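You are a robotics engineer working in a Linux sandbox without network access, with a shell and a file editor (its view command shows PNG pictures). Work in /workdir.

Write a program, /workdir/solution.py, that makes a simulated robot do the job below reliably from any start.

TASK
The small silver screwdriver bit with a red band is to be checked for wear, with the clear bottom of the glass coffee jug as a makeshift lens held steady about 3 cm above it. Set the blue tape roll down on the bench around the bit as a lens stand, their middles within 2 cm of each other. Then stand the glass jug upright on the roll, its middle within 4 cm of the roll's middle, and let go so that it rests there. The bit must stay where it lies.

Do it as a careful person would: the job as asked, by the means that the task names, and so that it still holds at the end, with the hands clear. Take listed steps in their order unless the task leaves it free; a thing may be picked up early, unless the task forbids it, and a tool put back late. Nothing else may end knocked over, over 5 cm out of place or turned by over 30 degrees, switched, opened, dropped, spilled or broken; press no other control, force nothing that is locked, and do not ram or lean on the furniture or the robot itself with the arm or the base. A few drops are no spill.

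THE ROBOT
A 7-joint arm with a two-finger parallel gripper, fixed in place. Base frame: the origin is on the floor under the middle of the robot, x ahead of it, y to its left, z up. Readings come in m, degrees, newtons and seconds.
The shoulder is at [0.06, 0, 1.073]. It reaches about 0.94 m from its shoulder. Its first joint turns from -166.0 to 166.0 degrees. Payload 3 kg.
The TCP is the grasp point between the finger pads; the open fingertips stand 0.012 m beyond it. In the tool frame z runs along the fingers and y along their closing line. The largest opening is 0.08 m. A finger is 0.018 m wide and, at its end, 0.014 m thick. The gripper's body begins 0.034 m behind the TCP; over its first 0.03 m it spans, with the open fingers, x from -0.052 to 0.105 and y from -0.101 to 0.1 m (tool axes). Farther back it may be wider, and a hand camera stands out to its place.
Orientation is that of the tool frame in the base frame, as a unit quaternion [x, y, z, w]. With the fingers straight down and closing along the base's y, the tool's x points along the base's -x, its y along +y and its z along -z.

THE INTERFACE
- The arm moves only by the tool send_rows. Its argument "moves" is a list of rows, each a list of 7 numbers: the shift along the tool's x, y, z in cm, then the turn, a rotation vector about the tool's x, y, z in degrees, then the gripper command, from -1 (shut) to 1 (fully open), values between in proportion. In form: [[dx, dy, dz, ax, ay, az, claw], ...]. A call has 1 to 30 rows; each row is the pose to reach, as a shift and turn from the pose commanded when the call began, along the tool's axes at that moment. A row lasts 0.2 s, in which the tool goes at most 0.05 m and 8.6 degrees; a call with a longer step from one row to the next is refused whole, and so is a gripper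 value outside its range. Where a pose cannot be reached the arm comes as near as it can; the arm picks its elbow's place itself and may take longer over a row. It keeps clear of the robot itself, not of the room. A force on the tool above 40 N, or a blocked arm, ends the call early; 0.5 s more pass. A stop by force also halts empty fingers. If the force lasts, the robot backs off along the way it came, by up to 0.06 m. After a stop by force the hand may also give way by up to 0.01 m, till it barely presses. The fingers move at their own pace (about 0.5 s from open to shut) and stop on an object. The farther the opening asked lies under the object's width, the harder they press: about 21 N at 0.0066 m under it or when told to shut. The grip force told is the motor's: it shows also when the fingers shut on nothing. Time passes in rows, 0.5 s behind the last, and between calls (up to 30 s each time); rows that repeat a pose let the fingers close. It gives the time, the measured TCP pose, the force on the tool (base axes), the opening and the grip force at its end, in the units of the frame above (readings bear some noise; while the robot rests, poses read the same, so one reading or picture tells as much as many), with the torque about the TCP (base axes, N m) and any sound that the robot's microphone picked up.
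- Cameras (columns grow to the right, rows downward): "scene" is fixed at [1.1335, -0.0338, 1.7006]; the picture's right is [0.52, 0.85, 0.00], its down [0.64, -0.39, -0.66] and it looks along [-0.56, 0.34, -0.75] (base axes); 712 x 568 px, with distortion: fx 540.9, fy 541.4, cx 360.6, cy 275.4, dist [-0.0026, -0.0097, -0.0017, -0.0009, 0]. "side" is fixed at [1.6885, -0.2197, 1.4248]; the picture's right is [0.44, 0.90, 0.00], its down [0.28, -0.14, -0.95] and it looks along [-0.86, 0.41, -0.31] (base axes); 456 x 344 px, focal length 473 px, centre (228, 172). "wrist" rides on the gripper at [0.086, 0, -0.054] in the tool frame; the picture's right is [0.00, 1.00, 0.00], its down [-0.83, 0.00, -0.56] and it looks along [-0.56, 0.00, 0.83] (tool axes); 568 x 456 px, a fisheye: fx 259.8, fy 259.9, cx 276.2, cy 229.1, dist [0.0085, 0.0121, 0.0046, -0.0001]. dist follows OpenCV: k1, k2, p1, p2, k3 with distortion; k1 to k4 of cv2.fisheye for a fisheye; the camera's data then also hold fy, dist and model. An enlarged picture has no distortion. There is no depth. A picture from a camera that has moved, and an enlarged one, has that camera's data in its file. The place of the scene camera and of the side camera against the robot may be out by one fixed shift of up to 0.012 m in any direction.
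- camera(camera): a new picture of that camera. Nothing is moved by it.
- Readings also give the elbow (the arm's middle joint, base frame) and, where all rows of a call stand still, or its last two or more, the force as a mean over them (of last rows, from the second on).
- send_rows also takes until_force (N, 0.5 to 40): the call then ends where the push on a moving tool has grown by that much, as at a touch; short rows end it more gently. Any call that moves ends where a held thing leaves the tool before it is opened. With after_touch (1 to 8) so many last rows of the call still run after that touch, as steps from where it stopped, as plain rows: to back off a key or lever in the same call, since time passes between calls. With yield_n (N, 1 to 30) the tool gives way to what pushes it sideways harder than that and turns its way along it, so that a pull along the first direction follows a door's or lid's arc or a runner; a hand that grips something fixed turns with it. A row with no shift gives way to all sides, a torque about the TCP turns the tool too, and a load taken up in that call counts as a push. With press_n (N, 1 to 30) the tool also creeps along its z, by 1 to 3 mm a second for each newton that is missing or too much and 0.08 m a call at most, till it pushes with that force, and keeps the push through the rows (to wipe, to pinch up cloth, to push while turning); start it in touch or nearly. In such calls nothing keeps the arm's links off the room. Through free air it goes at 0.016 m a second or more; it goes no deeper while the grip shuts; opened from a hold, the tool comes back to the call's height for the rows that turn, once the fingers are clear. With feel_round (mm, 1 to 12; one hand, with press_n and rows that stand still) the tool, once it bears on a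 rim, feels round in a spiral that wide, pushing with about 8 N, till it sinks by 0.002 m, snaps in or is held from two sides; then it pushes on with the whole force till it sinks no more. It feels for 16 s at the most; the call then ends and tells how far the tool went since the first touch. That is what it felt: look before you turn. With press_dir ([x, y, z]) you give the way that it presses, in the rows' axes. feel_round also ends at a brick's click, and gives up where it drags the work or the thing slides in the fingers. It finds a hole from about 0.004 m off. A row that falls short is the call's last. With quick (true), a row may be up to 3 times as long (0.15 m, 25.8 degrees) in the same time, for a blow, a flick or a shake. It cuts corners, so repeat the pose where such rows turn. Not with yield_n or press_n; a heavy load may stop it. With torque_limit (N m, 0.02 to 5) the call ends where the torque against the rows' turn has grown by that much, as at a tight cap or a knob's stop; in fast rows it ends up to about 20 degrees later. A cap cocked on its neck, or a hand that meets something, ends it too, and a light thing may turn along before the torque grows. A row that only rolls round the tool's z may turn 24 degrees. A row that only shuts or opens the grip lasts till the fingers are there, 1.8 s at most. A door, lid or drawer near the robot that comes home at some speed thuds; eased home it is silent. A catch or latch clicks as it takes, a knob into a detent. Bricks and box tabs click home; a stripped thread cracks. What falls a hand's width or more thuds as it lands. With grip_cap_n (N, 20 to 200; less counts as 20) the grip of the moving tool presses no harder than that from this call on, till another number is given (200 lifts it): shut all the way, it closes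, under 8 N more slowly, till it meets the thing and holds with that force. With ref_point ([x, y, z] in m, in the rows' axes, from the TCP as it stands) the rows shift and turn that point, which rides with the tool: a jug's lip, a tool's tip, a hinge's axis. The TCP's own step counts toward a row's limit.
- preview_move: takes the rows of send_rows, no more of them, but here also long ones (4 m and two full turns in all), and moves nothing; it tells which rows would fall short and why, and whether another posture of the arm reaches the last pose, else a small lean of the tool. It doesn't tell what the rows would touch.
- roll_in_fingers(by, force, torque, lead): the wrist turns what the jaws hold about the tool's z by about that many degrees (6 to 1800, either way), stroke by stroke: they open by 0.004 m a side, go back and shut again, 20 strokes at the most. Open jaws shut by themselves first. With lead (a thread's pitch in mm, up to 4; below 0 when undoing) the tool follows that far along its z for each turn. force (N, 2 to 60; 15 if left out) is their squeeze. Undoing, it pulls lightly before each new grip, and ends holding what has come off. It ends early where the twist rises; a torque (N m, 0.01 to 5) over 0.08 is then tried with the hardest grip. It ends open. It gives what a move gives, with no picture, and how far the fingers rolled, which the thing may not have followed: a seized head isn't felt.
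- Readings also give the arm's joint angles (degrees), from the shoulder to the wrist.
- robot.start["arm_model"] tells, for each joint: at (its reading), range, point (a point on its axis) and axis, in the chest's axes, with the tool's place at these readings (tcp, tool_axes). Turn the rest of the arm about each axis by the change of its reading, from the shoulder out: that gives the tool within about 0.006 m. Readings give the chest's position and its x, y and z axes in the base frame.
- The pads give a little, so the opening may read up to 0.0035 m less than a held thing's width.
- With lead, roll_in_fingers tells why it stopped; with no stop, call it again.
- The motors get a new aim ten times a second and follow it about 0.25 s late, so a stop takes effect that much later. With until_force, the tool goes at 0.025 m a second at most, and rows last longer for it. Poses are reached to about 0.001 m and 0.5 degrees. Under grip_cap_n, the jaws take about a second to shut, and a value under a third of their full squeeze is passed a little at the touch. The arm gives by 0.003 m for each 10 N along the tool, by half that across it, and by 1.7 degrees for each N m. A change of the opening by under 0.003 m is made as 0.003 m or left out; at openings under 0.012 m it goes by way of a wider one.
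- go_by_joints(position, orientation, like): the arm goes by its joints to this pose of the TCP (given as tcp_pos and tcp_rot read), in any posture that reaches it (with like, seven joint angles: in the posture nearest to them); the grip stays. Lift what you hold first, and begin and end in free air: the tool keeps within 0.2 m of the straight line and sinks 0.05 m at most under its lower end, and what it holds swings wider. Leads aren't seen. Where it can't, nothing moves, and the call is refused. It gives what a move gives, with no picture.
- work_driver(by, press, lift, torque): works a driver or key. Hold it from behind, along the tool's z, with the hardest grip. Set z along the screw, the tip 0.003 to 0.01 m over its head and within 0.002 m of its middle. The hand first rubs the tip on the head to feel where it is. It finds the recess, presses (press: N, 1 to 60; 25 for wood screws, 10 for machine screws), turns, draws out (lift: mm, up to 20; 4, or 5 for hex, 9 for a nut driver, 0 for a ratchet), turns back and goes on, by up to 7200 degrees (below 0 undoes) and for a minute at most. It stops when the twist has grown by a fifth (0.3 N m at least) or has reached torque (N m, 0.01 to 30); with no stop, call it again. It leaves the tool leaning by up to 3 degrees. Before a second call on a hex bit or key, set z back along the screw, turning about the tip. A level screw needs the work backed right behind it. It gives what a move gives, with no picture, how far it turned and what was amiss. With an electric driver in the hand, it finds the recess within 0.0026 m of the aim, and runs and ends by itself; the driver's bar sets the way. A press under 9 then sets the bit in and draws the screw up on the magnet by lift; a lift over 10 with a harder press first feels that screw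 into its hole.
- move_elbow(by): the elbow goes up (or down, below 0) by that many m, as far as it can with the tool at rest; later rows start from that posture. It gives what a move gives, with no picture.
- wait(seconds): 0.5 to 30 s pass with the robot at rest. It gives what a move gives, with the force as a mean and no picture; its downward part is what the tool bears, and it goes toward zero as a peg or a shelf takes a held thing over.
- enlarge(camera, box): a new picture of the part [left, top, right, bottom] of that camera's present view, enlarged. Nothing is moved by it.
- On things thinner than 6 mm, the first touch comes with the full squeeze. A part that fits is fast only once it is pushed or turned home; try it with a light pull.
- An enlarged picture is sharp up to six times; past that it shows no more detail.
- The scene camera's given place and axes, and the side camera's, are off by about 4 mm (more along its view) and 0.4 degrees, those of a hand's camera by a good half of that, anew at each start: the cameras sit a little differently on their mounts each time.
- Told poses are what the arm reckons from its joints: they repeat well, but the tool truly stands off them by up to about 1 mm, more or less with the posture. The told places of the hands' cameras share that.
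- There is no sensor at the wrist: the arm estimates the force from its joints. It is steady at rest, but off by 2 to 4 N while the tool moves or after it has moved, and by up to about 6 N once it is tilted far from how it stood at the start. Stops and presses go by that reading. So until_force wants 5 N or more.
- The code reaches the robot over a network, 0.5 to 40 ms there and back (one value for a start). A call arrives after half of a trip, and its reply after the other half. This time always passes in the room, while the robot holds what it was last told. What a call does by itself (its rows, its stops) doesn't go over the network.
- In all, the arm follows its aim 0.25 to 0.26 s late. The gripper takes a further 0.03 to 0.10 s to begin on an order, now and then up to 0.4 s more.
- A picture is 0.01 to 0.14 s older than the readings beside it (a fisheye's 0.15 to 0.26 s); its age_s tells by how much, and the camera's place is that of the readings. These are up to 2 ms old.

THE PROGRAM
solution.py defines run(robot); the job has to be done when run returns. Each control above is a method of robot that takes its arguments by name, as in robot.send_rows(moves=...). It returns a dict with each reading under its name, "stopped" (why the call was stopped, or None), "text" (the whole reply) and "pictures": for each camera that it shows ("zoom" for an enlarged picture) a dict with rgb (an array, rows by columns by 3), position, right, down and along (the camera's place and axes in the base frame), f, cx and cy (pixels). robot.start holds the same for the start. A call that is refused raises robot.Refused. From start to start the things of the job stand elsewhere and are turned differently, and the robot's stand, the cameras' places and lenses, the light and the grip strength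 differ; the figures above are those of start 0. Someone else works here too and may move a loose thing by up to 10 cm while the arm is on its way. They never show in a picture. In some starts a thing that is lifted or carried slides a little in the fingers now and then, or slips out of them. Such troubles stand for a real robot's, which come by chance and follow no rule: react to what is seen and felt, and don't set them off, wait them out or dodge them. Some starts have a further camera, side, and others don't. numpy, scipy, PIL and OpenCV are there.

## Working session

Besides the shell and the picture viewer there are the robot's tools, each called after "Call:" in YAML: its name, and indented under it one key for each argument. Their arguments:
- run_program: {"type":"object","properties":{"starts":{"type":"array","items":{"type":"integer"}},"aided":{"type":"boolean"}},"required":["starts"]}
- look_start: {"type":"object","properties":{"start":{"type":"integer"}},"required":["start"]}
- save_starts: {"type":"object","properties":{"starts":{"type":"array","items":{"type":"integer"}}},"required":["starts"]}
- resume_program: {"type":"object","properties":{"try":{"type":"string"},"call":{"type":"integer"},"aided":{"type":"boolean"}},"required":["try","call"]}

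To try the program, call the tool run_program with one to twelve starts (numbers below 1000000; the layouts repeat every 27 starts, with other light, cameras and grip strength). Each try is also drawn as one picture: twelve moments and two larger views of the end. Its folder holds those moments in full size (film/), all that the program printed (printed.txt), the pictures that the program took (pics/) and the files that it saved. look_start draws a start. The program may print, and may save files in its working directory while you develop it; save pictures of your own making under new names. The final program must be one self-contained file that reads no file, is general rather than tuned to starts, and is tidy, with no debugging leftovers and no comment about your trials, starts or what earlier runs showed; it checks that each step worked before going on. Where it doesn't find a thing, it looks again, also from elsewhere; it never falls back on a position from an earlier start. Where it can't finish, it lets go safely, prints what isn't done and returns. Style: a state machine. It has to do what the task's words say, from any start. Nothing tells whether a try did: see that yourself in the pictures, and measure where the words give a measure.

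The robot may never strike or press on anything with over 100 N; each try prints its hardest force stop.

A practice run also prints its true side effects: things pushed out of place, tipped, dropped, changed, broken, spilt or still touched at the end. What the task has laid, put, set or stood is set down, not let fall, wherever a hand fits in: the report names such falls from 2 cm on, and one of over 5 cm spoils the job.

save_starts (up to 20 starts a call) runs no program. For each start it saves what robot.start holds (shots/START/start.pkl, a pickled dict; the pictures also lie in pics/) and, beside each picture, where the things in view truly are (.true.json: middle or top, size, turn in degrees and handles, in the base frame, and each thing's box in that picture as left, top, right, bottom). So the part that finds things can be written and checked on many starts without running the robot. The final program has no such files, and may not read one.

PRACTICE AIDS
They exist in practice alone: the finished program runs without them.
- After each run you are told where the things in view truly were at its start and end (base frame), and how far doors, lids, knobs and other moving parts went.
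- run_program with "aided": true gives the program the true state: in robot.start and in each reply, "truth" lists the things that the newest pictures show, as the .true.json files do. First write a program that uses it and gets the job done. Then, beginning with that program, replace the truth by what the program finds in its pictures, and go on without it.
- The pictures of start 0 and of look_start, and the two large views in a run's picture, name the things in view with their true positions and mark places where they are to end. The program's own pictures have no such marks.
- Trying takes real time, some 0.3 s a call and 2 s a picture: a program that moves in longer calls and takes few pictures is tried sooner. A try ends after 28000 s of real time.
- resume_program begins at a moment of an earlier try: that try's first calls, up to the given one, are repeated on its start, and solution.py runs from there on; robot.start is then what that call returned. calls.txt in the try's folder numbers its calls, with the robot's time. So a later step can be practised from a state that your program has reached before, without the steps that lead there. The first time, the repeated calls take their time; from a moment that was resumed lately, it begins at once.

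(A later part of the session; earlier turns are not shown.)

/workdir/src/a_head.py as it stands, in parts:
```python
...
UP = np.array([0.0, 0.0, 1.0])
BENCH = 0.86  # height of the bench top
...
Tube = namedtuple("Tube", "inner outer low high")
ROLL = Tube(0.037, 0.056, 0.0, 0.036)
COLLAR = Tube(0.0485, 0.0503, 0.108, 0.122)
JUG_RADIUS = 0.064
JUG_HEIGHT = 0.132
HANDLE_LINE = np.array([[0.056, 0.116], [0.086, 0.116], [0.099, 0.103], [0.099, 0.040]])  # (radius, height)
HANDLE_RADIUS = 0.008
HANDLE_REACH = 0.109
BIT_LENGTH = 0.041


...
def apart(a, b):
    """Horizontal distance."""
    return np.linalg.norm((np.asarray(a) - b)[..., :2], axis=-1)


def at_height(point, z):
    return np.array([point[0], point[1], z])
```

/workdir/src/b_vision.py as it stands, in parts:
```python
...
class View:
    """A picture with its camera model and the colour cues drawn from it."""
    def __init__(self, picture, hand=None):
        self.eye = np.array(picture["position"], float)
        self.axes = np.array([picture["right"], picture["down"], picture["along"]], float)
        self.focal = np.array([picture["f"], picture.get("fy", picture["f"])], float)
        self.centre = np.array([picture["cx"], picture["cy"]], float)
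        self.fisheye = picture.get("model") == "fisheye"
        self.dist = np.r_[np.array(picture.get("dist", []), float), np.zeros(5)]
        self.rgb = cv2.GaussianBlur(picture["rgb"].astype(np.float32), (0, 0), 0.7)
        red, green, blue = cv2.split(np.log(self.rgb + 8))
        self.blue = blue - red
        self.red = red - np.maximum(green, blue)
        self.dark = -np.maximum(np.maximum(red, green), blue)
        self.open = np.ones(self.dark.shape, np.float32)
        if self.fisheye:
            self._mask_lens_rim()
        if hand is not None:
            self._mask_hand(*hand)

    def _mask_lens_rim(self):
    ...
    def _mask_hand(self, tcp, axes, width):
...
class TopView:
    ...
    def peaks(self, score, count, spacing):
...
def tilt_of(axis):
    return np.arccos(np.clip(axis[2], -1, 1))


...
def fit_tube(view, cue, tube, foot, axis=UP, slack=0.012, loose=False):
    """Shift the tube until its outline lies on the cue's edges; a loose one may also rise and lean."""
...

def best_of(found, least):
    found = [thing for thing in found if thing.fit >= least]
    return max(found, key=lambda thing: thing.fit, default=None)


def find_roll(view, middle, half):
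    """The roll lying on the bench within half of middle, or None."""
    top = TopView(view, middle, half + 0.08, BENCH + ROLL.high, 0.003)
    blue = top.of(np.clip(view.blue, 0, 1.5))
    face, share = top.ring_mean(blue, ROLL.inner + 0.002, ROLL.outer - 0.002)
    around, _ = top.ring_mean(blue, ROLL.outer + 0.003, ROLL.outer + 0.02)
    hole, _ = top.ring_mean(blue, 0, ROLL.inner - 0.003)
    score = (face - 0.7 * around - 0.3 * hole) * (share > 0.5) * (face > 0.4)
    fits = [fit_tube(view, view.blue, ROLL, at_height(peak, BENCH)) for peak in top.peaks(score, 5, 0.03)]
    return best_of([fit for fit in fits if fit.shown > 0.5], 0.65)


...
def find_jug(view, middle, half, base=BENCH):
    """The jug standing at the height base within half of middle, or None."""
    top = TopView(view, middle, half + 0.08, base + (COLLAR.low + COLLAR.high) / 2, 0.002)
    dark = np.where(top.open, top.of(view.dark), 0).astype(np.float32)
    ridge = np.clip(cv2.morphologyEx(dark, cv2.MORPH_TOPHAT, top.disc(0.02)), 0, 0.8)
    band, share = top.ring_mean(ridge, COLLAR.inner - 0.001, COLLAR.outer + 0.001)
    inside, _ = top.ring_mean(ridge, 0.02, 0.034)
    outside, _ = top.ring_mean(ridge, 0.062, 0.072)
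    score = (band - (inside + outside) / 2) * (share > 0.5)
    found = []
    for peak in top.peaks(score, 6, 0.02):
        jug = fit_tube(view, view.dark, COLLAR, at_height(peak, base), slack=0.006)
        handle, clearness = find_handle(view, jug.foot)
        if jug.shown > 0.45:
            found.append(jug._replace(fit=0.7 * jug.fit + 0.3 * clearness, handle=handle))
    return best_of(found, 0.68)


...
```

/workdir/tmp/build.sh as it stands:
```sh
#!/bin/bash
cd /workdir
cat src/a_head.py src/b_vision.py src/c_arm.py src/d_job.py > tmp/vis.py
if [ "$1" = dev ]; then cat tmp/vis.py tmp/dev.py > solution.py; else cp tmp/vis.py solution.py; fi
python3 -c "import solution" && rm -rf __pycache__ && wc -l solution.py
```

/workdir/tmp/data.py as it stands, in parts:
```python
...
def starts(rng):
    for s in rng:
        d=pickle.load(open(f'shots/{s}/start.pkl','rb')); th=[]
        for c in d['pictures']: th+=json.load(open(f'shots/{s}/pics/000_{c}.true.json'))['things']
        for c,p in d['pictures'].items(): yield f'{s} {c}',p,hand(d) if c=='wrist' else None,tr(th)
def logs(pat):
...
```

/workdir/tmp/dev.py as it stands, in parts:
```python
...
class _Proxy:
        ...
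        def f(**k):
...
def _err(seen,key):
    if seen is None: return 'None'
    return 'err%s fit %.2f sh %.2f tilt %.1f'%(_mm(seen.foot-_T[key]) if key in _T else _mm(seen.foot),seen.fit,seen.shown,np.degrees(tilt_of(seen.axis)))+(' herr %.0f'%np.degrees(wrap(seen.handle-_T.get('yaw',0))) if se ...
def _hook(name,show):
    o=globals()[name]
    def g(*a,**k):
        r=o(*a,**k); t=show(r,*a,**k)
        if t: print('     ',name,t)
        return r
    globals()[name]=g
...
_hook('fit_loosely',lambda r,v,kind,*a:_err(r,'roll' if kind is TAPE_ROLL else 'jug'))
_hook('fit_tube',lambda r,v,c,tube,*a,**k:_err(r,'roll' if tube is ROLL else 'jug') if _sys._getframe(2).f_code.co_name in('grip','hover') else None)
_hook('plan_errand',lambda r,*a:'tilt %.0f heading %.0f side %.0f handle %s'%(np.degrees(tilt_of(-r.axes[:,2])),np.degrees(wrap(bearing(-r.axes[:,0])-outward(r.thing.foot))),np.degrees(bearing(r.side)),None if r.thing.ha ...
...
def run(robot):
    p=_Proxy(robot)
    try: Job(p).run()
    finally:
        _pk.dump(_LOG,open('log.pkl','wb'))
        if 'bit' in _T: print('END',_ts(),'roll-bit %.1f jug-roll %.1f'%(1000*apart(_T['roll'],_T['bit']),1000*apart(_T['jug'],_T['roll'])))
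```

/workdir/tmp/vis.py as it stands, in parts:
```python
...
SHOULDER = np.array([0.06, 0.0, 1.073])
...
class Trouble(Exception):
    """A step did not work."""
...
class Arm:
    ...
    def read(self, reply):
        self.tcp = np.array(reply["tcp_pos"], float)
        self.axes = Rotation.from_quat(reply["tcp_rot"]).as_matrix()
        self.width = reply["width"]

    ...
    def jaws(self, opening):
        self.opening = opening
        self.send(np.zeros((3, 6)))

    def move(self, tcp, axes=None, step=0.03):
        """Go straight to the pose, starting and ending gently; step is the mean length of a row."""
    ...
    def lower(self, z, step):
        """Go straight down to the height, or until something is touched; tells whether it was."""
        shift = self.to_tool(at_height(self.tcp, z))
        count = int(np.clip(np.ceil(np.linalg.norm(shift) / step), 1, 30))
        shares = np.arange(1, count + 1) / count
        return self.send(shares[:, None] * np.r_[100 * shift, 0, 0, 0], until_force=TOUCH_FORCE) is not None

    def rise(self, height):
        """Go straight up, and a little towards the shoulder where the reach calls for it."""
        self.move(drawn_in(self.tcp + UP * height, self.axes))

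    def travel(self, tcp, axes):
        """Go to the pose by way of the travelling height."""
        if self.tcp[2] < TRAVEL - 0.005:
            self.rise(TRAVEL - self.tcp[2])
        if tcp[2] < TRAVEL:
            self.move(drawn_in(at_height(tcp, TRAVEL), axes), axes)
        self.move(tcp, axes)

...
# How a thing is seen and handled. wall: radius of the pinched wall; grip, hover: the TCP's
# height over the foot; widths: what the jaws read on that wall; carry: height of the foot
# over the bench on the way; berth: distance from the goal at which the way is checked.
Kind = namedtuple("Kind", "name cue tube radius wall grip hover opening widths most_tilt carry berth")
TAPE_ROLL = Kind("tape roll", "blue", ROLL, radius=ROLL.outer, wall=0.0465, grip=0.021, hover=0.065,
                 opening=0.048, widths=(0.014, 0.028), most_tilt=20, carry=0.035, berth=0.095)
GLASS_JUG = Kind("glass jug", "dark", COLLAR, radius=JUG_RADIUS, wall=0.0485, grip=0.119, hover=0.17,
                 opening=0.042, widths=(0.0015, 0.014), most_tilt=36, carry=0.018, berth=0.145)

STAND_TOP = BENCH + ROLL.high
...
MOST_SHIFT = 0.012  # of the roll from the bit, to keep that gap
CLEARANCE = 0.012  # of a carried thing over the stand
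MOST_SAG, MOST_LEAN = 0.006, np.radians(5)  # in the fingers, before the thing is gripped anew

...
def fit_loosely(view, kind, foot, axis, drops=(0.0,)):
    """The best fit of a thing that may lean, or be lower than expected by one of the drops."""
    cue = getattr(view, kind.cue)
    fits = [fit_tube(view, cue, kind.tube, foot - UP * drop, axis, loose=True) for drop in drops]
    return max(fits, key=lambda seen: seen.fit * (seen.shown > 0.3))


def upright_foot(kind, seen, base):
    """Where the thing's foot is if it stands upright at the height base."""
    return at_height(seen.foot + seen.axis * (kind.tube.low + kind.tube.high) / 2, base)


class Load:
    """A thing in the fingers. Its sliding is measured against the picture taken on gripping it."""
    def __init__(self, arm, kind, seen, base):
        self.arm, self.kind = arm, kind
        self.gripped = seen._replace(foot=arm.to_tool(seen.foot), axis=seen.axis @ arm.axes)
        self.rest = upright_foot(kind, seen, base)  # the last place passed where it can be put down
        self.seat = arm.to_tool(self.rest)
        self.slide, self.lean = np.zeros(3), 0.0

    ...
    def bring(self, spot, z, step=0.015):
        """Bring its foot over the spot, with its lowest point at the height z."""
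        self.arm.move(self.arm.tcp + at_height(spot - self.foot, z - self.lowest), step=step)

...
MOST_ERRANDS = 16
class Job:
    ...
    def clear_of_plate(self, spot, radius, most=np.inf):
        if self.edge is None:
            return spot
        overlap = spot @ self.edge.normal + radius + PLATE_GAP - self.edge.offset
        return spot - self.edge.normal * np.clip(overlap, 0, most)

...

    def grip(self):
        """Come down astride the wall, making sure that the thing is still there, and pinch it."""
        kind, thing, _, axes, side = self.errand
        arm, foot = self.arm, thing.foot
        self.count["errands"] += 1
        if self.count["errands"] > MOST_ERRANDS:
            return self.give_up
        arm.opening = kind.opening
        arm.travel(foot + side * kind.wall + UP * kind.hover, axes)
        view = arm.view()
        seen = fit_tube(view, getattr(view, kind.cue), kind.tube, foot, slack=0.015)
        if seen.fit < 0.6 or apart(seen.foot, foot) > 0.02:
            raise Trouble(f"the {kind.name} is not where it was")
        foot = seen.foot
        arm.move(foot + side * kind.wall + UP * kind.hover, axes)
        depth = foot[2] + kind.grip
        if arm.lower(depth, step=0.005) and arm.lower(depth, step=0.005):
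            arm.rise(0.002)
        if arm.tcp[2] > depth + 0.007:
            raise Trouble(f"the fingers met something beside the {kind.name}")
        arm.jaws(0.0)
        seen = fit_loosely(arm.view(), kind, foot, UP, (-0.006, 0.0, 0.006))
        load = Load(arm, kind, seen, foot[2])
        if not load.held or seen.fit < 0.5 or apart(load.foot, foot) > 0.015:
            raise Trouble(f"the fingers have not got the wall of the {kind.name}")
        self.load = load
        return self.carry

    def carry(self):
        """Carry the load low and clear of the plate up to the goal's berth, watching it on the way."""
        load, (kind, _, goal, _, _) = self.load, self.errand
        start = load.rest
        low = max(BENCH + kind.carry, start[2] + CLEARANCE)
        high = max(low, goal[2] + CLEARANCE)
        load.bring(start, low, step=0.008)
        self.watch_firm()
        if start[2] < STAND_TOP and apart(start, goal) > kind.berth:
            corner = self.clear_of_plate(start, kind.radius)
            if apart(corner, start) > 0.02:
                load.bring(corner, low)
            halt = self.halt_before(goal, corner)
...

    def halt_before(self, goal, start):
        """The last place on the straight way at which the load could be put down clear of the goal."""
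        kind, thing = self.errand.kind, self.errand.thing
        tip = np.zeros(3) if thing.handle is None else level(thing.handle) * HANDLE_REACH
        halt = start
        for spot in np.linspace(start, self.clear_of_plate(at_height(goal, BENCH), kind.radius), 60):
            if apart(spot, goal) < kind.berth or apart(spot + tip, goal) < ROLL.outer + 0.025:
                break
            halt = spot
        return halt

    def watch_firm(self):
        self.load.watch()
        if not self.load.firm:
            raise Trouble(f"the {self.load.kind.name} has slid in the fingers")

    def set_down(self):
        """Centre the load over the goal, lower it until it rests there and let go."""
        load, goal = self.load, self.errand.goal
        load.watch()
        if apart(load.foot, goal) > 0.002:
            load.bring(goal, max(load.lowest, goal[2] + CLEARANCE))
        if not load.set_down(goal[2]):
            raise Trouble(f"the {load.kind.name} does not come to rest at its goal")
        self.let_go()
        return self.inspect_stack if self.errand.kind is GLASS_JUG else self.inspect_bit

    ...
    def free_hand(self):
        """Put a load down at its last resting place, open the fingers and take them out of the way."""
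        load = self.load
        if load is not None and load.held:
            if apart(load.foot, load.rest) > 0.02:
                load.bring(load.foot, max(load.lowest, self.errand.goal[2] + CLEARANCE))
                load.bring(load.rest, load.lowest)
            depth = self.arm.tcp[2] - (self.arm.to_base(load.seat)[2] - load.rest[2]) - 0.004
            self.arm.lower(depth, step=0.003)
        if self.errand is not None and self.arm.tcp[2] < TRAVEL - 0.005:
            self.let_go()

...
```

```bash
cd /workdir && grep -v "pic\|find_\|travel" runs/005_start3/printed.txt | cut -c1-190 | head -70; grep "plan_err\|fit_tube" runs/005_start15/printed.txt
```

```text
      plan_errand tilt 0 heading -4 side 135 handle None
      fit_tube err[0 1 0] fit 0.97 sh 0.92 tilt 0.0
  #8  16.4 grip/move                        tcp[436 504 65] w47.9 F[0 1 1]  | roll[468 471 0] jug[767 245 0] bit[635 398 3] 
  #9  18.7 grip/lower                       tcp[436 504 21] w47.9 F[-1  0 -1]  | roll[468 471 0] jug[767 245 0] bit[635 398 3] 
  #10  20.1 grip/jaws                        tcp[436 504 21] w22.1 F[-2  0  0]  | roll[467 472 0] jug[767 245 0] bit[635 398 3] 
      fit_loosely err[2 2 -2] fit 0.94 sh 0.68 tilt 0.9
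  #12  21.7 carry/bring/move                 tcp[436 504 56] w22.1 F[ 0  0 -2]  | roll[467 473 34] jug[767 245 0] bit[635 398 3] 
      fit_loosely err[2 2 -2] fit 0.96 sh 0.68 tilt 1.1
      slide [1 0 -0] lean 0.4 foot err [2 1 1]
  #14  23.5 carry/bring/move                 tcp[510 470 56] w22.4 F[-2  1 -2]  | roll[544 440 30] t1 jug[767 245 0] bit[635 398 3] 
      fit_loosely err[-3 6 -9] fit 1.00 sh 0.77 tilt 16.6
      slide [-3 6 -13] lean 15.8 foot err [-3 6 -7]
carry: the tape roll has slid in the fingers
  #16  26.9 recover/free_hand/lower          tcp[510 470 26] w21.8 F[-2 -1  0] stopped in row 13: the force on the tool changed by as much  | roll[543 441 0] jug[767 245 0] bit[635 398 3] 
  #17  28.2 recover/free_hand/let_go/jaws    tcp[510 470 26] w47.9 F[-1  2  0]  | roll[543 441 0] jug[767 245 0] bit[635 398 3] 
  #18  29.1 cover/free_hand/let_go/rise/move tcp[510 469 70] w47.9 F[-2  1  0]  | roll[543 441 0] jug[767 245 0] bit[635 398 3] 
      plan_errand tilt 0 heading 3 side 135 handle None
      fit_tube err[5 -26 0] fit 0.89 sh 0.72 tilt 0.0
grip: the tape roll is not where it was
  #27  37.7 recover/free_hand/let_go/jaws    tcp[509 474 66] w47.9 F[ 0  1 -1]  | roll[525 531 0] jug[767 245 0] bit[635 398 3] 
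  #28  38.6 cover/free_hand/let_go/rise/move tcp[508 475 109] w47.9 F[ 0  1 -2]  | roll[525 531 0] jug[767 245 0] bit[635 398 3] 
      plan_errand tilt 0 heading -4 side 135 handle None
      fit_tube err[0 1 0] fit 0.95 sh 0.91 tilt 0.0
  #37  47.3 grip/move                        tcp[492 564 66] w47.9 F[-2  0 -1]  | roll[525 531 0] jug[767 245 0] bit[635 398 3] 
  #38  49.8 grip/lower                       tcp[492 564 21] w47.9 F[-1  1 -1]  | roll[525 531 0] jug[767 245 0] bit[635 398 3] 
  #39  51.1 grip/jaws                        tcp[493 564 21] w21.8 F[ 0 -1 -1]  | roll[524 532 0] jug[767 245 0] bit[635 398 3] 
      fit_loosely err[2 1 -2] fit 0.97 sh 0.68 tilt 1.0
  #41  52.7 carry/bring/move                 tcp[493 564 56] w21.8 F[-1  1 -4]  | roll[524 533 35] jug[767 245 0] bit[635 398 3] 
      fit_loosely err[2 1 -2] fit 0.97 sh 0.68 tilt 0.6
      slide [-0 0 -0] lean 0.5 foot err [2 1 -0]
  #43  54.6 carry/bring/move                 tcp[533 497 56] w21.8 F[-1  1 -2]  | roll[565 465 36] jug[767 245 0] bit[635 398 3] 
      fit_loosely err[1 1 -2] fit 0.99 sh 0.68 tilt 0.6
      slide [0 0 -0] lean 0.4 foot err [1 1 -1]
  #45  56.6 carry/bring/move                 tcp[599 428 56] w21.8 F[-2  2 -2]  | roll[630 397 35] jug[767 245 0] bit[635 398 3] 
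      fit_loosely err[1 1 -1] fit 0.99 sh 0.68 tilt 1.0
      slide [-0 1 0] lean 0.3 foot err [1 1 0]
  #47  60.3 set_down/set_down/lower          tcp[599 429 21] w21.8 F[0 0 0] stopped in row 14: the force on the tool changed by as much  | roll[631 397 0] jug[767 245 0] bit[635 398 3] 
  #48  61.6 set_down/let_go/jaws             tcp[599 429 21] w47.9 F[0 0 0]  | roll[631 397 0] jug[767 245 0] bit[635 398 3] 
  #49  62.5 set_down/let_go/rise/move        tcp[598 429 64] w47.9 F[-2  1  0]  | roll[631 397 0] jug[767 245 0] bit[635 398 3] 
      plan_errand tilt 2 heading 30 side -41 handle 272
      fit_tube err[-0 0 -0] fit 0.78 sh 0.87 tilt 0.0
  #58  71.6 grip/move                        tcp[803 214 170] w41.7 F[-1  1 -1]  | roll[631 397 0] jug[767 245 0] bit[635 398 3] 
  #59  74.3 grip/lower                       tcp[803 214 118] w41.7 F[-1  1 -1]  | roll[631 397 0] jug[767 245 0] bit[635 398 3] 
  #60  75.8 grip/jaws                        tcp[803 214 118] w5.9 F[-1  0  0]  | roll[631 397 0] jug[768 245 1] t1 bit[635 398 3] 
      fit_loosely err[-1 3 1] fit 0.80 sh 0.63 tilt 1.8
  #62  77.1 carry/bring/move                 tcp[803 214 137] w4.2 F[2 2 0]  | roll[631 397 0] jug[768 246 1] t1 bit[635 398 3] 
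      fit_loosely err[-1 5 -0] fit 0.87 sh 0.74 tilt 2.1
      slide [-0 2 -21] lean 0.1 foot err [-0 2 -2]
carry: the glass jug has slid in the fingers
  #64  78.5 recover/free_hand/lower          tcp[804 214 137] w4.2 F[-1  3  1] stopped in row 4: the force on the tool changed by as much a | roll[631 397 0] jug[768 246 0] t1 bit[635 398 3]
  #65  79.8 recover/free_hand/let_go/jaws    tcp[803 214 137] w42.3 F[-2  0 -2]  | roll[631 397 0] jug[769 246 0] bit[635 398 3] 
  #66  80.8 cover/free_hand/let_go/rise/move tcp[798 213 188] w42.3 F[0 2 1]  | roll[631 397 0] jug[769 246 0] bit[635 398 3] 
      plan_errand tilt 0 heading 40 side 149 handle 276
      fit_tube err[2 -1 -0] fit 0.84 sh 0.87 tilt 0.0
  #79  95.5 grip/move                        tcp[729 270 170] w42.0 F[-1  1  0]  | roll[631 397 0] jug[769 246 0] bit[635 398 3] 
  #80  98.2 grip/lower                       tcp[729 270 118] w42.0 F[-2  0  1]  | roll[631 397 0] jug[769 246 0] bit[635 398 3] 
  #81  99.5 grip/jaws                        tcp[729 270 119] w6.2 F[-2  0  0]  | roll[631 397 0] jug[768 246 0] bit[635 398 3] 
      fit_loosely err[1 0 1] fit 0.89 sh 0.62 tilt 0.3
  #83 100.8 carry/bring/move                 tcp[729 270 137] w6.2 F[-1  2 -5]  | roll[631 397 0] jug[769 247 18] bit[635 398 3] 
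      fit_loosely err[3 1 0] fit 0.93 sh 0.63 tilt 0.7
      slide [3 1 -1] lean 0.6 foot err [3 0 -1]
  #85 102.4 carry/bring/move                 tcp[686 312 138] w6.2 F[-1  0 -5]  | roll[631 397 0] jug[726 289 20] bit[635 398 3] 
      fit_loosely err[0 -1 1] fit 0.86 sh 0.63 tilt 0.3
      slide [0 -0 -0] lean 0.2 foot err [0 -1 -0]
  #87 103.9 carry/bring/move                 tcp[688 313 167] w6.2 F[ 0  3 -5]  | roll[631 397 0] jug[728 290 48] bit[635 398 3] 
      fit_loosely err[1 -0 1] fit 0.88 sh 0.62 tilt 0.4
      slide [1 1 -0] lean 0.4 foot err [1 -1 -0]
  #89 106.6 carry/bring/move                 tcp[588 422 167] w6.2 F[ 0  1 -4]  | roll[631 397 0] jug[629 399 48] bit[635 398 3] 
      fit_loosely err[1 -0 1] fit 0.83 sh 0.62 tilt 0.4
      slide [1 1 -1] lean 0.6 foot err [2 -0 -1]
      plan_errand tilt 0 heading 2 side -180 handle None
      fit_tube err[-3 -3 0] fit 0.96 sh 0.92 tilt 0.0
      plan_errand tilt 30 heading -20 side -48 handle 2
      fit_tube err[-2 -2 -0] fit 0.87 sh 1.00 tilt 0.0
```

```bash
cd /workdir && python3 tmp/ov.py runs/005_start3 roll 13 15 26 40; python3 - <<'EOF'
import sys; sys.path.insert(0,'tmp')
from data import *
L=pickle.load(open('runs/005_start3/log.pkl','rb'))
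for i in (12,13,14,15,16,25,26,27,60,61,62,63,64): print(i,L[i][0],[(x['centre'],x['yaw'],x['tilt']) for x in L[i][1]['truth'] if x['name'][:4] in ('pain','coff')],L[i][1]['text'][:400].replace('\n','|'))
EOF
```

```text
005_start3 13 carry/watch_firm/watch wrist [ 2.  2. -2.] 0.96 0.73 1.0
005_start3 15 carry/watch_firm/watch wrist [ -3.   6. -10.] 0.96 0.32 16.6
005_start3 26 grip wrist [  6. -26.  -1.] 1.0 0.9 1.2
005_start3 40 grip wrist [ 2.  1. -2.] 0.96 0.74 1.0
12 carry/bring/move [([0.467, 0.473, 0.912], 102.0, 0), ([0.767, 0.223, 0.926], -89.0, 0)] clock: 21.7|tcp_pos: [0.4356, 0.5044, 0.9158]|tcp_rot: [-0.384, 0.923, 0.0, -0.001]|wrist_force: [0.1, 0.4, -2.4]|ft_torque: [0.08, 0.02, -0.09]|width: 0.0221|finger_force: 28.9|joint angles: [32.4, 26.3, 22.5, 108.7, -13.2, 47.6, 16.7]|elbow: [0.219, 0.1378, 1.323]|joints allow a turn about the tool's z of: [110.0, -250.0]|chest position: [-0.0, -0.0, 1.073]|chest axes: [[1.0, 0.0, 0.0], [0.0, 1.
13 carry/watch_firm/watch [([0.467, 0.473, 0.912], 102.0, 0), ([0.767, 0.223, 0.926], -89.0, 0)] taken
14 carry/bring/move [([0.544, 0.44, 0.908], 105.0, 1), ([0.767, 0.223, 0.926], -89.0, 0)] clock: 23.5|tcp_pos: [0.51, 0.4698, 0.9165]|tcp_rot: [-0.384, 0.923, 0.0, -0.001]|wrist_force: [-2.4, 0.7, -1.7]|ft_torque: [-0.05, -0.31, 0.11]|width: 0.0224|finger_force: 28.8|joint angles: [27.8, 29.3, 20.5, 103.3, -12.9, 49.8, 9.1]|elbow: [0.243, 0.129, 1.3109]|joints allow a turn about the tool's z of: [120.0, -240.0]|chest position: [-0.0, -0.0, 1.073]|chest axes: [[1.0, 0.0, 0.0], [0.0, 1.0
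15 carry/watch_firm/watch [([0.543, 0.44, 0.908], 105.0, 1), ([0.767, 0.223, 0.926], -89.0, 0)] taken
16 recover/free_hand/lower [([0.543, 0.441, 0.878], 105.0, 0), ([0.767, 0.223, 0.926], -89.0, 0)] clock: 26.9|tcp_pos: [0.5098, 0.4704, 0.8859]|tcp_rot: [-0.385, 0.923, -0.002, -0.003]|wrist_force: [-2.1, -0.8, 0.1]|ft_torque: [0.12, -0.16, 0.08]|width: 0.0218|finger_force: 28.9|joint angles: [28.6, 32.3, 19.5, 103.4, -14.3, 47.1, 9.9]|elbow: [0.2531, 0.1369, 1.299]|joints allow a turn about the tool's z of: [150.0, -240.0]|chest position: [-0.0, -0.0, 1.073]|chest axes: [[1.0, 0.0, 0.0], [0.0
25 grip/travel/move [([0.527, 0.523, 0.878], 105.0, 0), ([0.767, 0.223, 0.926], -89.0, 0)] clock: 36.5|tcp_pos: [0.509, 0.4742, 0.9252]|tcp_rot: [-0.385, 0.923, 0.0, -0.002]|wrist_force: [-0.2, 1.2, -0.8]|ft_torque: [-0.13, 0.0, 0.07]|width: 0.0479|finger_force: 0.0|joint angles: [28.2, 29.0, 20.5, 102.4, -12.5, 51.1, 9.0]|elbow: [0.241, 0.1299, 1.312]|joints allow a turn about the tool's z of: [120.0, -240.0]|chest position: [-0.0, -0.0, 1.073]|chest axes: [[1.0, 0.0, 0.0], [0.0, 1.0, 
26 grip [([0.527, 0.523, 0.878], 105.0, 0), ([0.767, 0.223, 0.926], -89.0, 0)] taken
27 recover/free_hand/let_go/jaws [([0.525, 0.531, 0.878], 105.0, 0), ([0.767, 0.223, 0.926], -89.0, 0)] clock: 37.7|tcp_pos: [0.509, 0.4743, 0.9257]|tcp_rot: [-0.385, 0.923, 0.0, -0.001]|wrist_force: [-0.5, 1.1, -0.9]|mean force: [-0.4, 1.15, -0.71]|ft_torque: [-0.13, -0.02, 0.1]|width: 0.0479|finger_force: 0.0|joint angles: [28.2, 28.9, 20.5, 102.4, -12.4, 51.1, 9.0]|elbow: [0.241, 0.1299, 1.312]|joints allow a turn about the tool's z of: [120.0, -240.0]|chest position: [-0.0, -0.0, 1.073]|chest ax
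60 grip/jaws [([0.631, 0.397, 0.878], 105.0, 0), ([0.768, 0.223, 0.927], -89.0, 1)] clock: 75.8|tcp_pos: [0.803, 0.2138, 0.9782]|tcp_rot: [-0.418, 0.908, 0.004, 0.017]|wrist_force: [-1.2, 0.5, -0.4]|mean force: [-1.16, 0.77, -0.73]|ft_torque: [-0.32, -0.34, -0.1]|width: 0.0059|finger_force: 29.0|joint angles: [8.1, 48.0, 13.0, 61.2, -9.5, 69.9, -29.5]|elbow: [0.343, 0.059, 1.225]|joints allow a turn about the tool's z of: [160.0, -190.0]|chest position: [-0.0, -0.0, 1.073]|chest 
61 grip [([0.631, 0.397, 0.878], 105.0, 0), ([0.768, 0.223, 0.927], -89.0, 1)] taken
62 carry/bring/move [([0.631, 0.397, 0.878], 105.0, 0), ([0.77, 0.224, 0.927], -84.0, 1)] clock: 77.1|tcp_pos: [0.803, 0.2145, 0.9973]|tcp_rot: [-0.417, 0.909, 0.008, 0.016]|wrist_force: [2.0, 1.9, -0.1]|ft_torque: [0.14, 0.15, -0.18]|width: 0.0042|finger_force: 28.6|joint angles: [8.2, 47.7, 13.2, 58.9, -8.9, 72.6, -29.7]|elbow: [0.3419, 0.0598, 1.2261]|joints allow a turn about the tool's z of: [160.0, -190.0]|chest position: [-0.0, -0.0, 1.073]|chest axes: [[1.0, 0.0, 0.0], [0.0, 1.
63 carry/watch_firm/watch [([0.631, 0.397, 0.878], 105.0, 0), ([0.77, 0.224, 0.927], -84.0, 1)] taken
64 recover/free_hand/lower [([0.631, 0.397, 0.878], 105.0, 0), ([0.77, 0.224, 0.926], -84.0, 1)] clock: 78.5|tcp_pos: [0.8037, 0.2143, 0.9969]|tcp_rot: [-0.414, 0.91, 0.013, 0.017]|wrist_force: [-1.3, 3.2, 0.7]|ft_torque: [0.04, -0.06, -0.08]|width: 0.0042|finger_force: 29.1|joint angles: [8.0, 47.8, 13.3, 58.8, -8.5, 72.6, -29.6]|elbow: [0.343, 0.059, 1.2261]|joints allow a turn about the tool's z of: [160.0, -190.0]|chest position: [-0.0, -0.0, 1.073]|chest axes: [[1.0, 0.0, 0.0], [0.0, 1.0
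```

View /workdir/tmp/m.png

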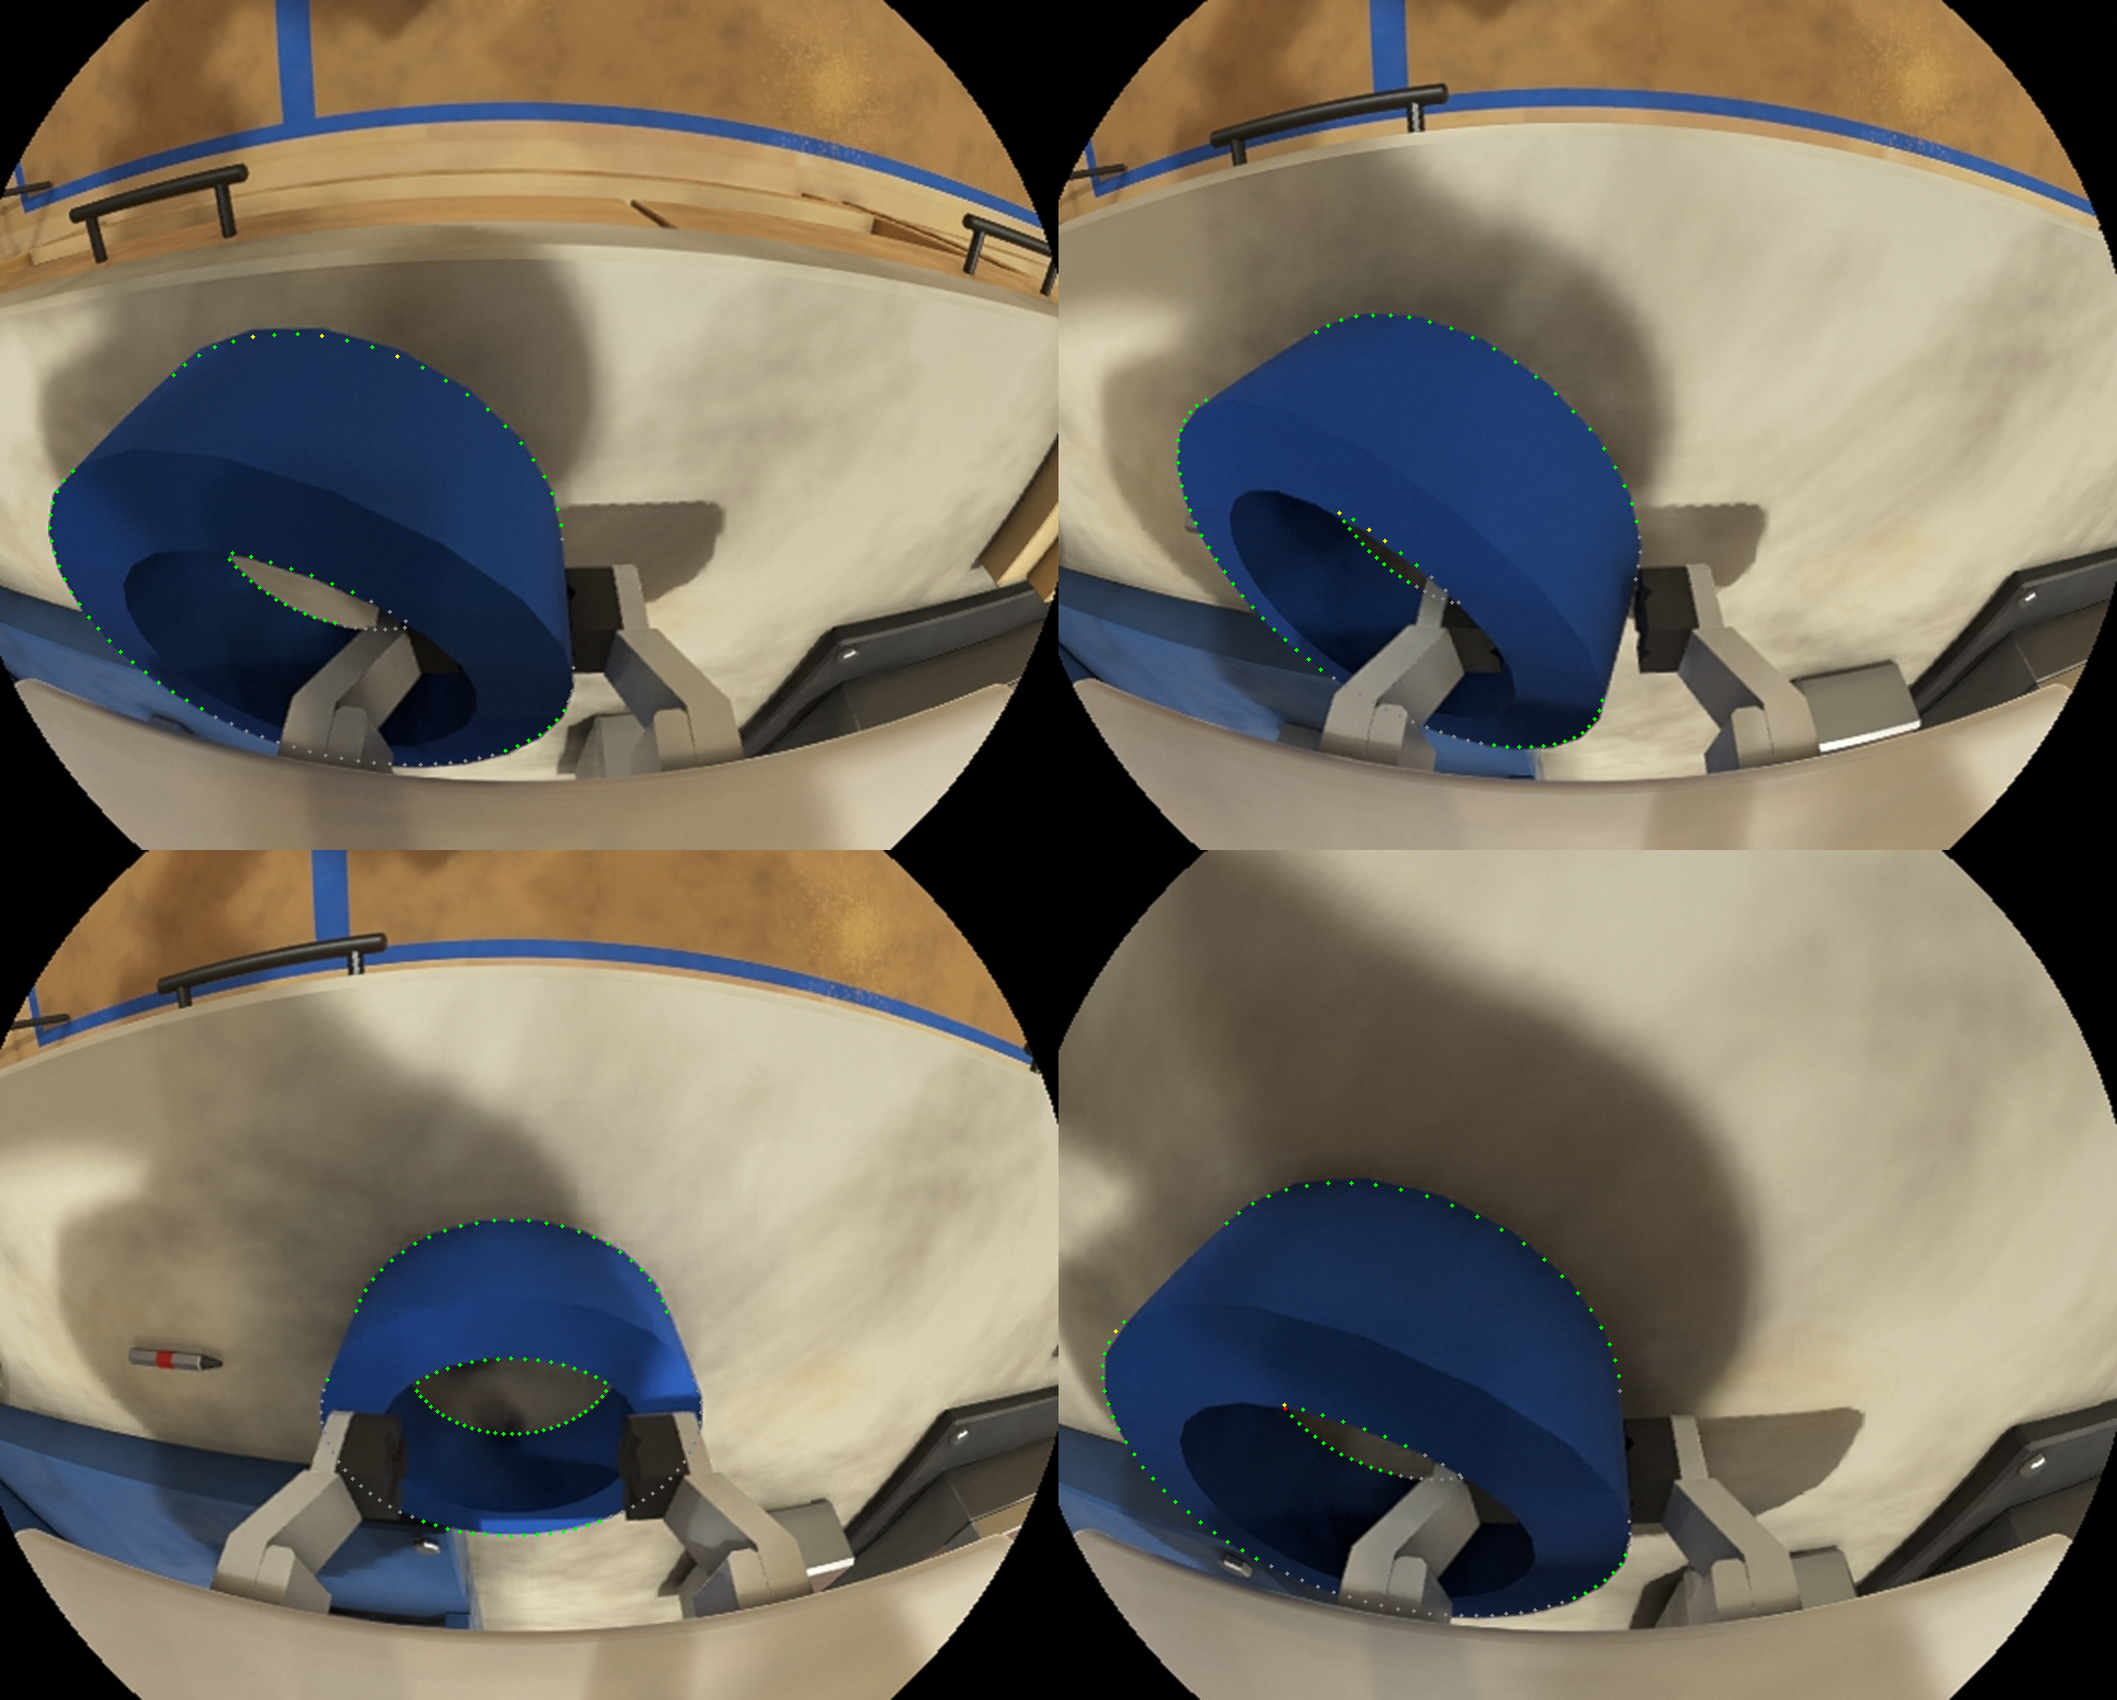

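```bash
cd /workdir && python3 - <<'EOF'
s=open('src/a_head.py').read()
s=s.replace("ROLL = Tube(0.037, 0.056, 0.0, 0.036)","ROLL = Tube(0.0374, 0.0557, 0.0, 0.036)").replace("COLLAR = Tube(0.0485, 0.0503, 0.108, 0.122)","COLLAR = Tube(0.0491, 0.0502, 0.109, 0.1238)")
s=s.replace("JUG_HEIGHT = 0.132\n","").replace("BIT_LENGTH = 0.041\n","")
open('src/a_head.py','w').write(s)
s=open('src/b_vision.py').read()
s=s.replace("""        if hand is not None:
            self._mask_hand(*hand)
""","""        self.on_hand = hand is not None
        if self.on_hand:
            self._mask_hand(*hand)
""")
s=s.replace('''def best_of(found, least):''','''def fit_standing(view, cue, tube, foot, slack):
    """Fit a tube that stands at foot's height; the close hand camera needs some play in height and lean."""
    seen = fit_tube(view, cue, tube, foot, slack=slack)
    if not view.on_hand:
        return seen
    seen = fit_tube(view, cue, tube, seen.foot, slack=0.008, loose=True)
    middle = seen.foot + seen.axis * (tube.low + tube.high) / 2
    stands = abs(seen.foot[2] - foot[2]) < 0.014 and tilt_of(seen.axis) < np.radians(8)
    return seen._replace(foot=at_height(middle, foot[2]), fit=seen.fit * stands)


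def best_of(found, least):''')
s=s.replace("fits = [fit_tube(view, view.blue, ROLL, at_height(peak, BENCH)) for peak in top.peaks(score, 5, 0.03)]","fits = [fit_standing(view, view.blue, ROLL, at_height(peak, BENCH), 0.012) for peak in top.peaks(score, 5, 0.03)]")
s=s.replace("jug = fit_tube(view, view.dark, COLLAR, at_height(peak, base), slack=0.006)","jug = fit_standing(view, view.dark, COLLAR, at_height(peak, base), 0.006)")
open('src/b_vision.py','w').write(s)

s=open('src/d_job.py').read()
s=s.replace('''# height over the foot; widths: what the jaws read on that wall; carry: height of the foot
# over the bench on the way; berth: distance from the goal at which the way is checked.
Kind = namedtuple("Kind", "name cue tube radius wall grip hover opening widths most_tilt carry berth")''','''# height over the foot; widths: what the jaws read on that wall; berth: how far from the goal
# it has to stay while it is low.
Kind = namedtuple("Kind", "name cue tube radius wall grip hover opening widths most_tilt berth")''')
s=s.replace("most_tilt=20, carry=0.035, berth","most_tilt=20, berth").replace("most_tilt=36, carry=0.018, berth","most_tilt=36, berth")
s=s.replace('''CLEARANCE = 0.012  # of a carried thing over the stand
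''','''CARRYING = BENCH + 0.018  # height of a carried thing on its way
CROSSING = STAND_TOP + 0.011  # and over the bit or the stand
''')
s=s.replace('''def upright_foot(kind, seen, base):
    """Where the thing's foot is if it stands upright at the height base."""
    return at_height(seen.foot + seen.axis * (kind.tube.low + kind.tube.high) / 2, base)


''','')
s=s.replace("self.rest = upright_foot(kind, seen, base)","self.rest = at_height(seen.foot, base)")
a=s.index("    def grip(self):"); b=s.index("    def halt_before")
s=s[:a]+'''    def grip(self):
        """Come down astride the wall, making sure that the thing is still there, and pinch it."""
        kind, thing, _, axes, side = self.errand
        arm = self.arm
        aim_anew = self.aim_at_roll if kind is TAPE_ROLL else self.inspect_stack
        self.count["errands"] += 1
        if self.count["errands"] > MOST_ERRANDS:
            return self.give_up
        arm.opening = kind.opening
        arm.travel(thing.foot + side * kind.wall + UP * kind.hover, axes)
        foot = self.still_at(thing.foot, 0.015)
        if foot is None:
            return aim_anew
        arm.move(foot + side * kind.wall + UP * kind.hover, axes)
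        depth = foot[2] + kind.grip
        if arm.lower(depth, step=0.005) and arm.lower(depth, step=0.005):
            arm.rise(0.002)
        if arm.tcp[2] > depth + 0.007:
            raise Trouble(f"the fingers met something at the {kind.name}")
        if self.still_at(foot, 0.008) is None:
            return aim_anew
        arm.jaws(0.0)
        seen = fit_loosely(arm.view(), kind, foot, UP, (-0.006, 0.0, 0.006))
        load = Load(arm, kind, seen, foot[2])
        if not load.held or seen.fit < 0.5 or apart(load.foot, foot) > 0.02:
            raise Trouble(f"the fingers have not got the wall of the {kind.name}")
        self.load = load
        return self.carry

    def still_at(self, foot, tolerance):
        """The exact place of the thing to be gripped, or None if it is not at foot any more."""
        kind, view = self.errand.kind, self.arm.view()
        seen = fit_standing(view, getattr(view, kind.cue), kind.tube, foot, 0.012)
        if seen.fit > 0.55 and apart(seen.foot, foot) < tolerance:
            return seen.foot
        print(f"The {kind.name} is not where it was; looking again.")
        return None

    def carry(self):
        """Carry the load low and clear of the plate up to the goal's berth, then lift it over the goal."""
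        load, (kind, _, goal, _, _) = self.load, self.errand
        if load.rest[2] < STAND_TOP and apart(load.rest, goal) > kind.berth + 0.02:
            load.bring(load.rest, CARRYING, step=0.008)
            self.watch_firm()
            corner = self.clear_of_plate(load.rest, kind.radius)
            if apart(corner, load.rest) > 0.02:
                load.bring(corner, CARRYING)
            halt = self.halt_before(goal, corner)
            load.bring(halt, CARRYING)
            load.rest = halt
            self.watch_firm()
        load.bring(load.rest, CROSSING, step=0.008)
        self.watch_firm()
        load.bring(goal, CROSSING, step=0.02)
        return self.set_down

'''+s[b:]
s=s.replace('''        if apart(load.foot, goal) > 0.002:
            load.bring(goal, max(load.lowest, goal[2] + CLEARANCE))
''','''        if apart(load.foot, goal) > 0.003:
            load.bring(goal, max(load.lowest, goal[2] + 0.011))
        if load.lowest > goal[2] + 0.02:
            load.bring(goal, goal[2] + 0.011, step=0.008)
''')
s=s.replace("max(load.lowest, self.errand.goal[2] + CLEARANCE)","CROSSING")
s=s.replace("load.bring(load.rest, load.lowest)","load.bring(load.rest, CROSSING)")
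open('src/d_job.py','w').write(s)
s=open('tmp/dev.py').read()
s=s.replace("""_hook('fit_tube',lambda r,v,c,tube,*a,**k:_err(r,'roll' if tube is ROLL else 'jug') if _sys._getframe(2).f_code.co_name in('grip','hover') else None)""","""_hook('fit_standing',lambda r,v,c,tube,*a,**k:_err(r,'roll' if tube is ROLL else 'jug') if _sys._getframe(2).f_code.co_name in('still_at',) else None)""")
s=s.replace("""        _pk.dump(_LOG,open('log.pkl','wb'))
""","""        _pk.dump(_LOG,open('log.pkl','wb'))
        _sys.stdout=_out; open('full.txt','w').write(_buf.getvalue()); print(''.join(l for l in _buf.getvalue().splitlines(True) if not l.startswith(' ')),end='')
""").replace("    p=_Proxy(robot)\n","    import io; _out=_sys.stdout; _buf=_sys.stdout=io.StringIO()\n    p=_Proxy(robot)\n")
open('tmp/dev.py','w').write(s)
EOF
tmp/build.sh dev
cat > tmp/t6.py <<'EOF'
import sys,time; sys.path.insert(0,'tmp')
import vis
from vis import *; from data import *
vis.best_of=lambda found,least: list(found)
R={'roll':([],[]),'jug':([],[])}
import itertools
for name,p,h,t in itertools.chain(starts(range(40)),logs(sys.argv[1])):
    if 'wrist' not in name or not(len(name)<10 or 'look_down' in name): continue
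    v=View(p,h)
    for k,f in(('roll',find_roll),('jug',find_jug)):
        if k not in t: continue
        for s in (f(v,SHOULDER,1.0) if len(name)<10 else f(v,h[0],.25)):
            e=apart(s.foot,t[k]); ok=e<.025 and abs(t[k][2]-BENCH)<.01
            R[k][ok].append((round(s.fit,2),round(s.shown,2),round(e*1000),name))
for k in R:
    print(k,'false',sorted(R[k][0])[::-1][:8]); 
    best={}
    for x in R[k][1]: best[x[3]]=max(best.get(x[3],x),x)
    print(k,'true',len(best),sorted(best.values())[:25]); print('err',sorted(best.values(),key=lambda x:-x[2])[:6])
EOF
python3 tmp/t6.py 'runs/005_*'
```

```text
911 solution.pyTraceback (most recent call last):
  File "/workdir/tmp/t6.py", line 14, in <module>
    R[k][ok].append((round(s.fit,2),round(s.shown,2),round(e*1000),name))
    ~~~~^^^^
TypeError: tuple indices must be integers or slices, not numpy.bool
```

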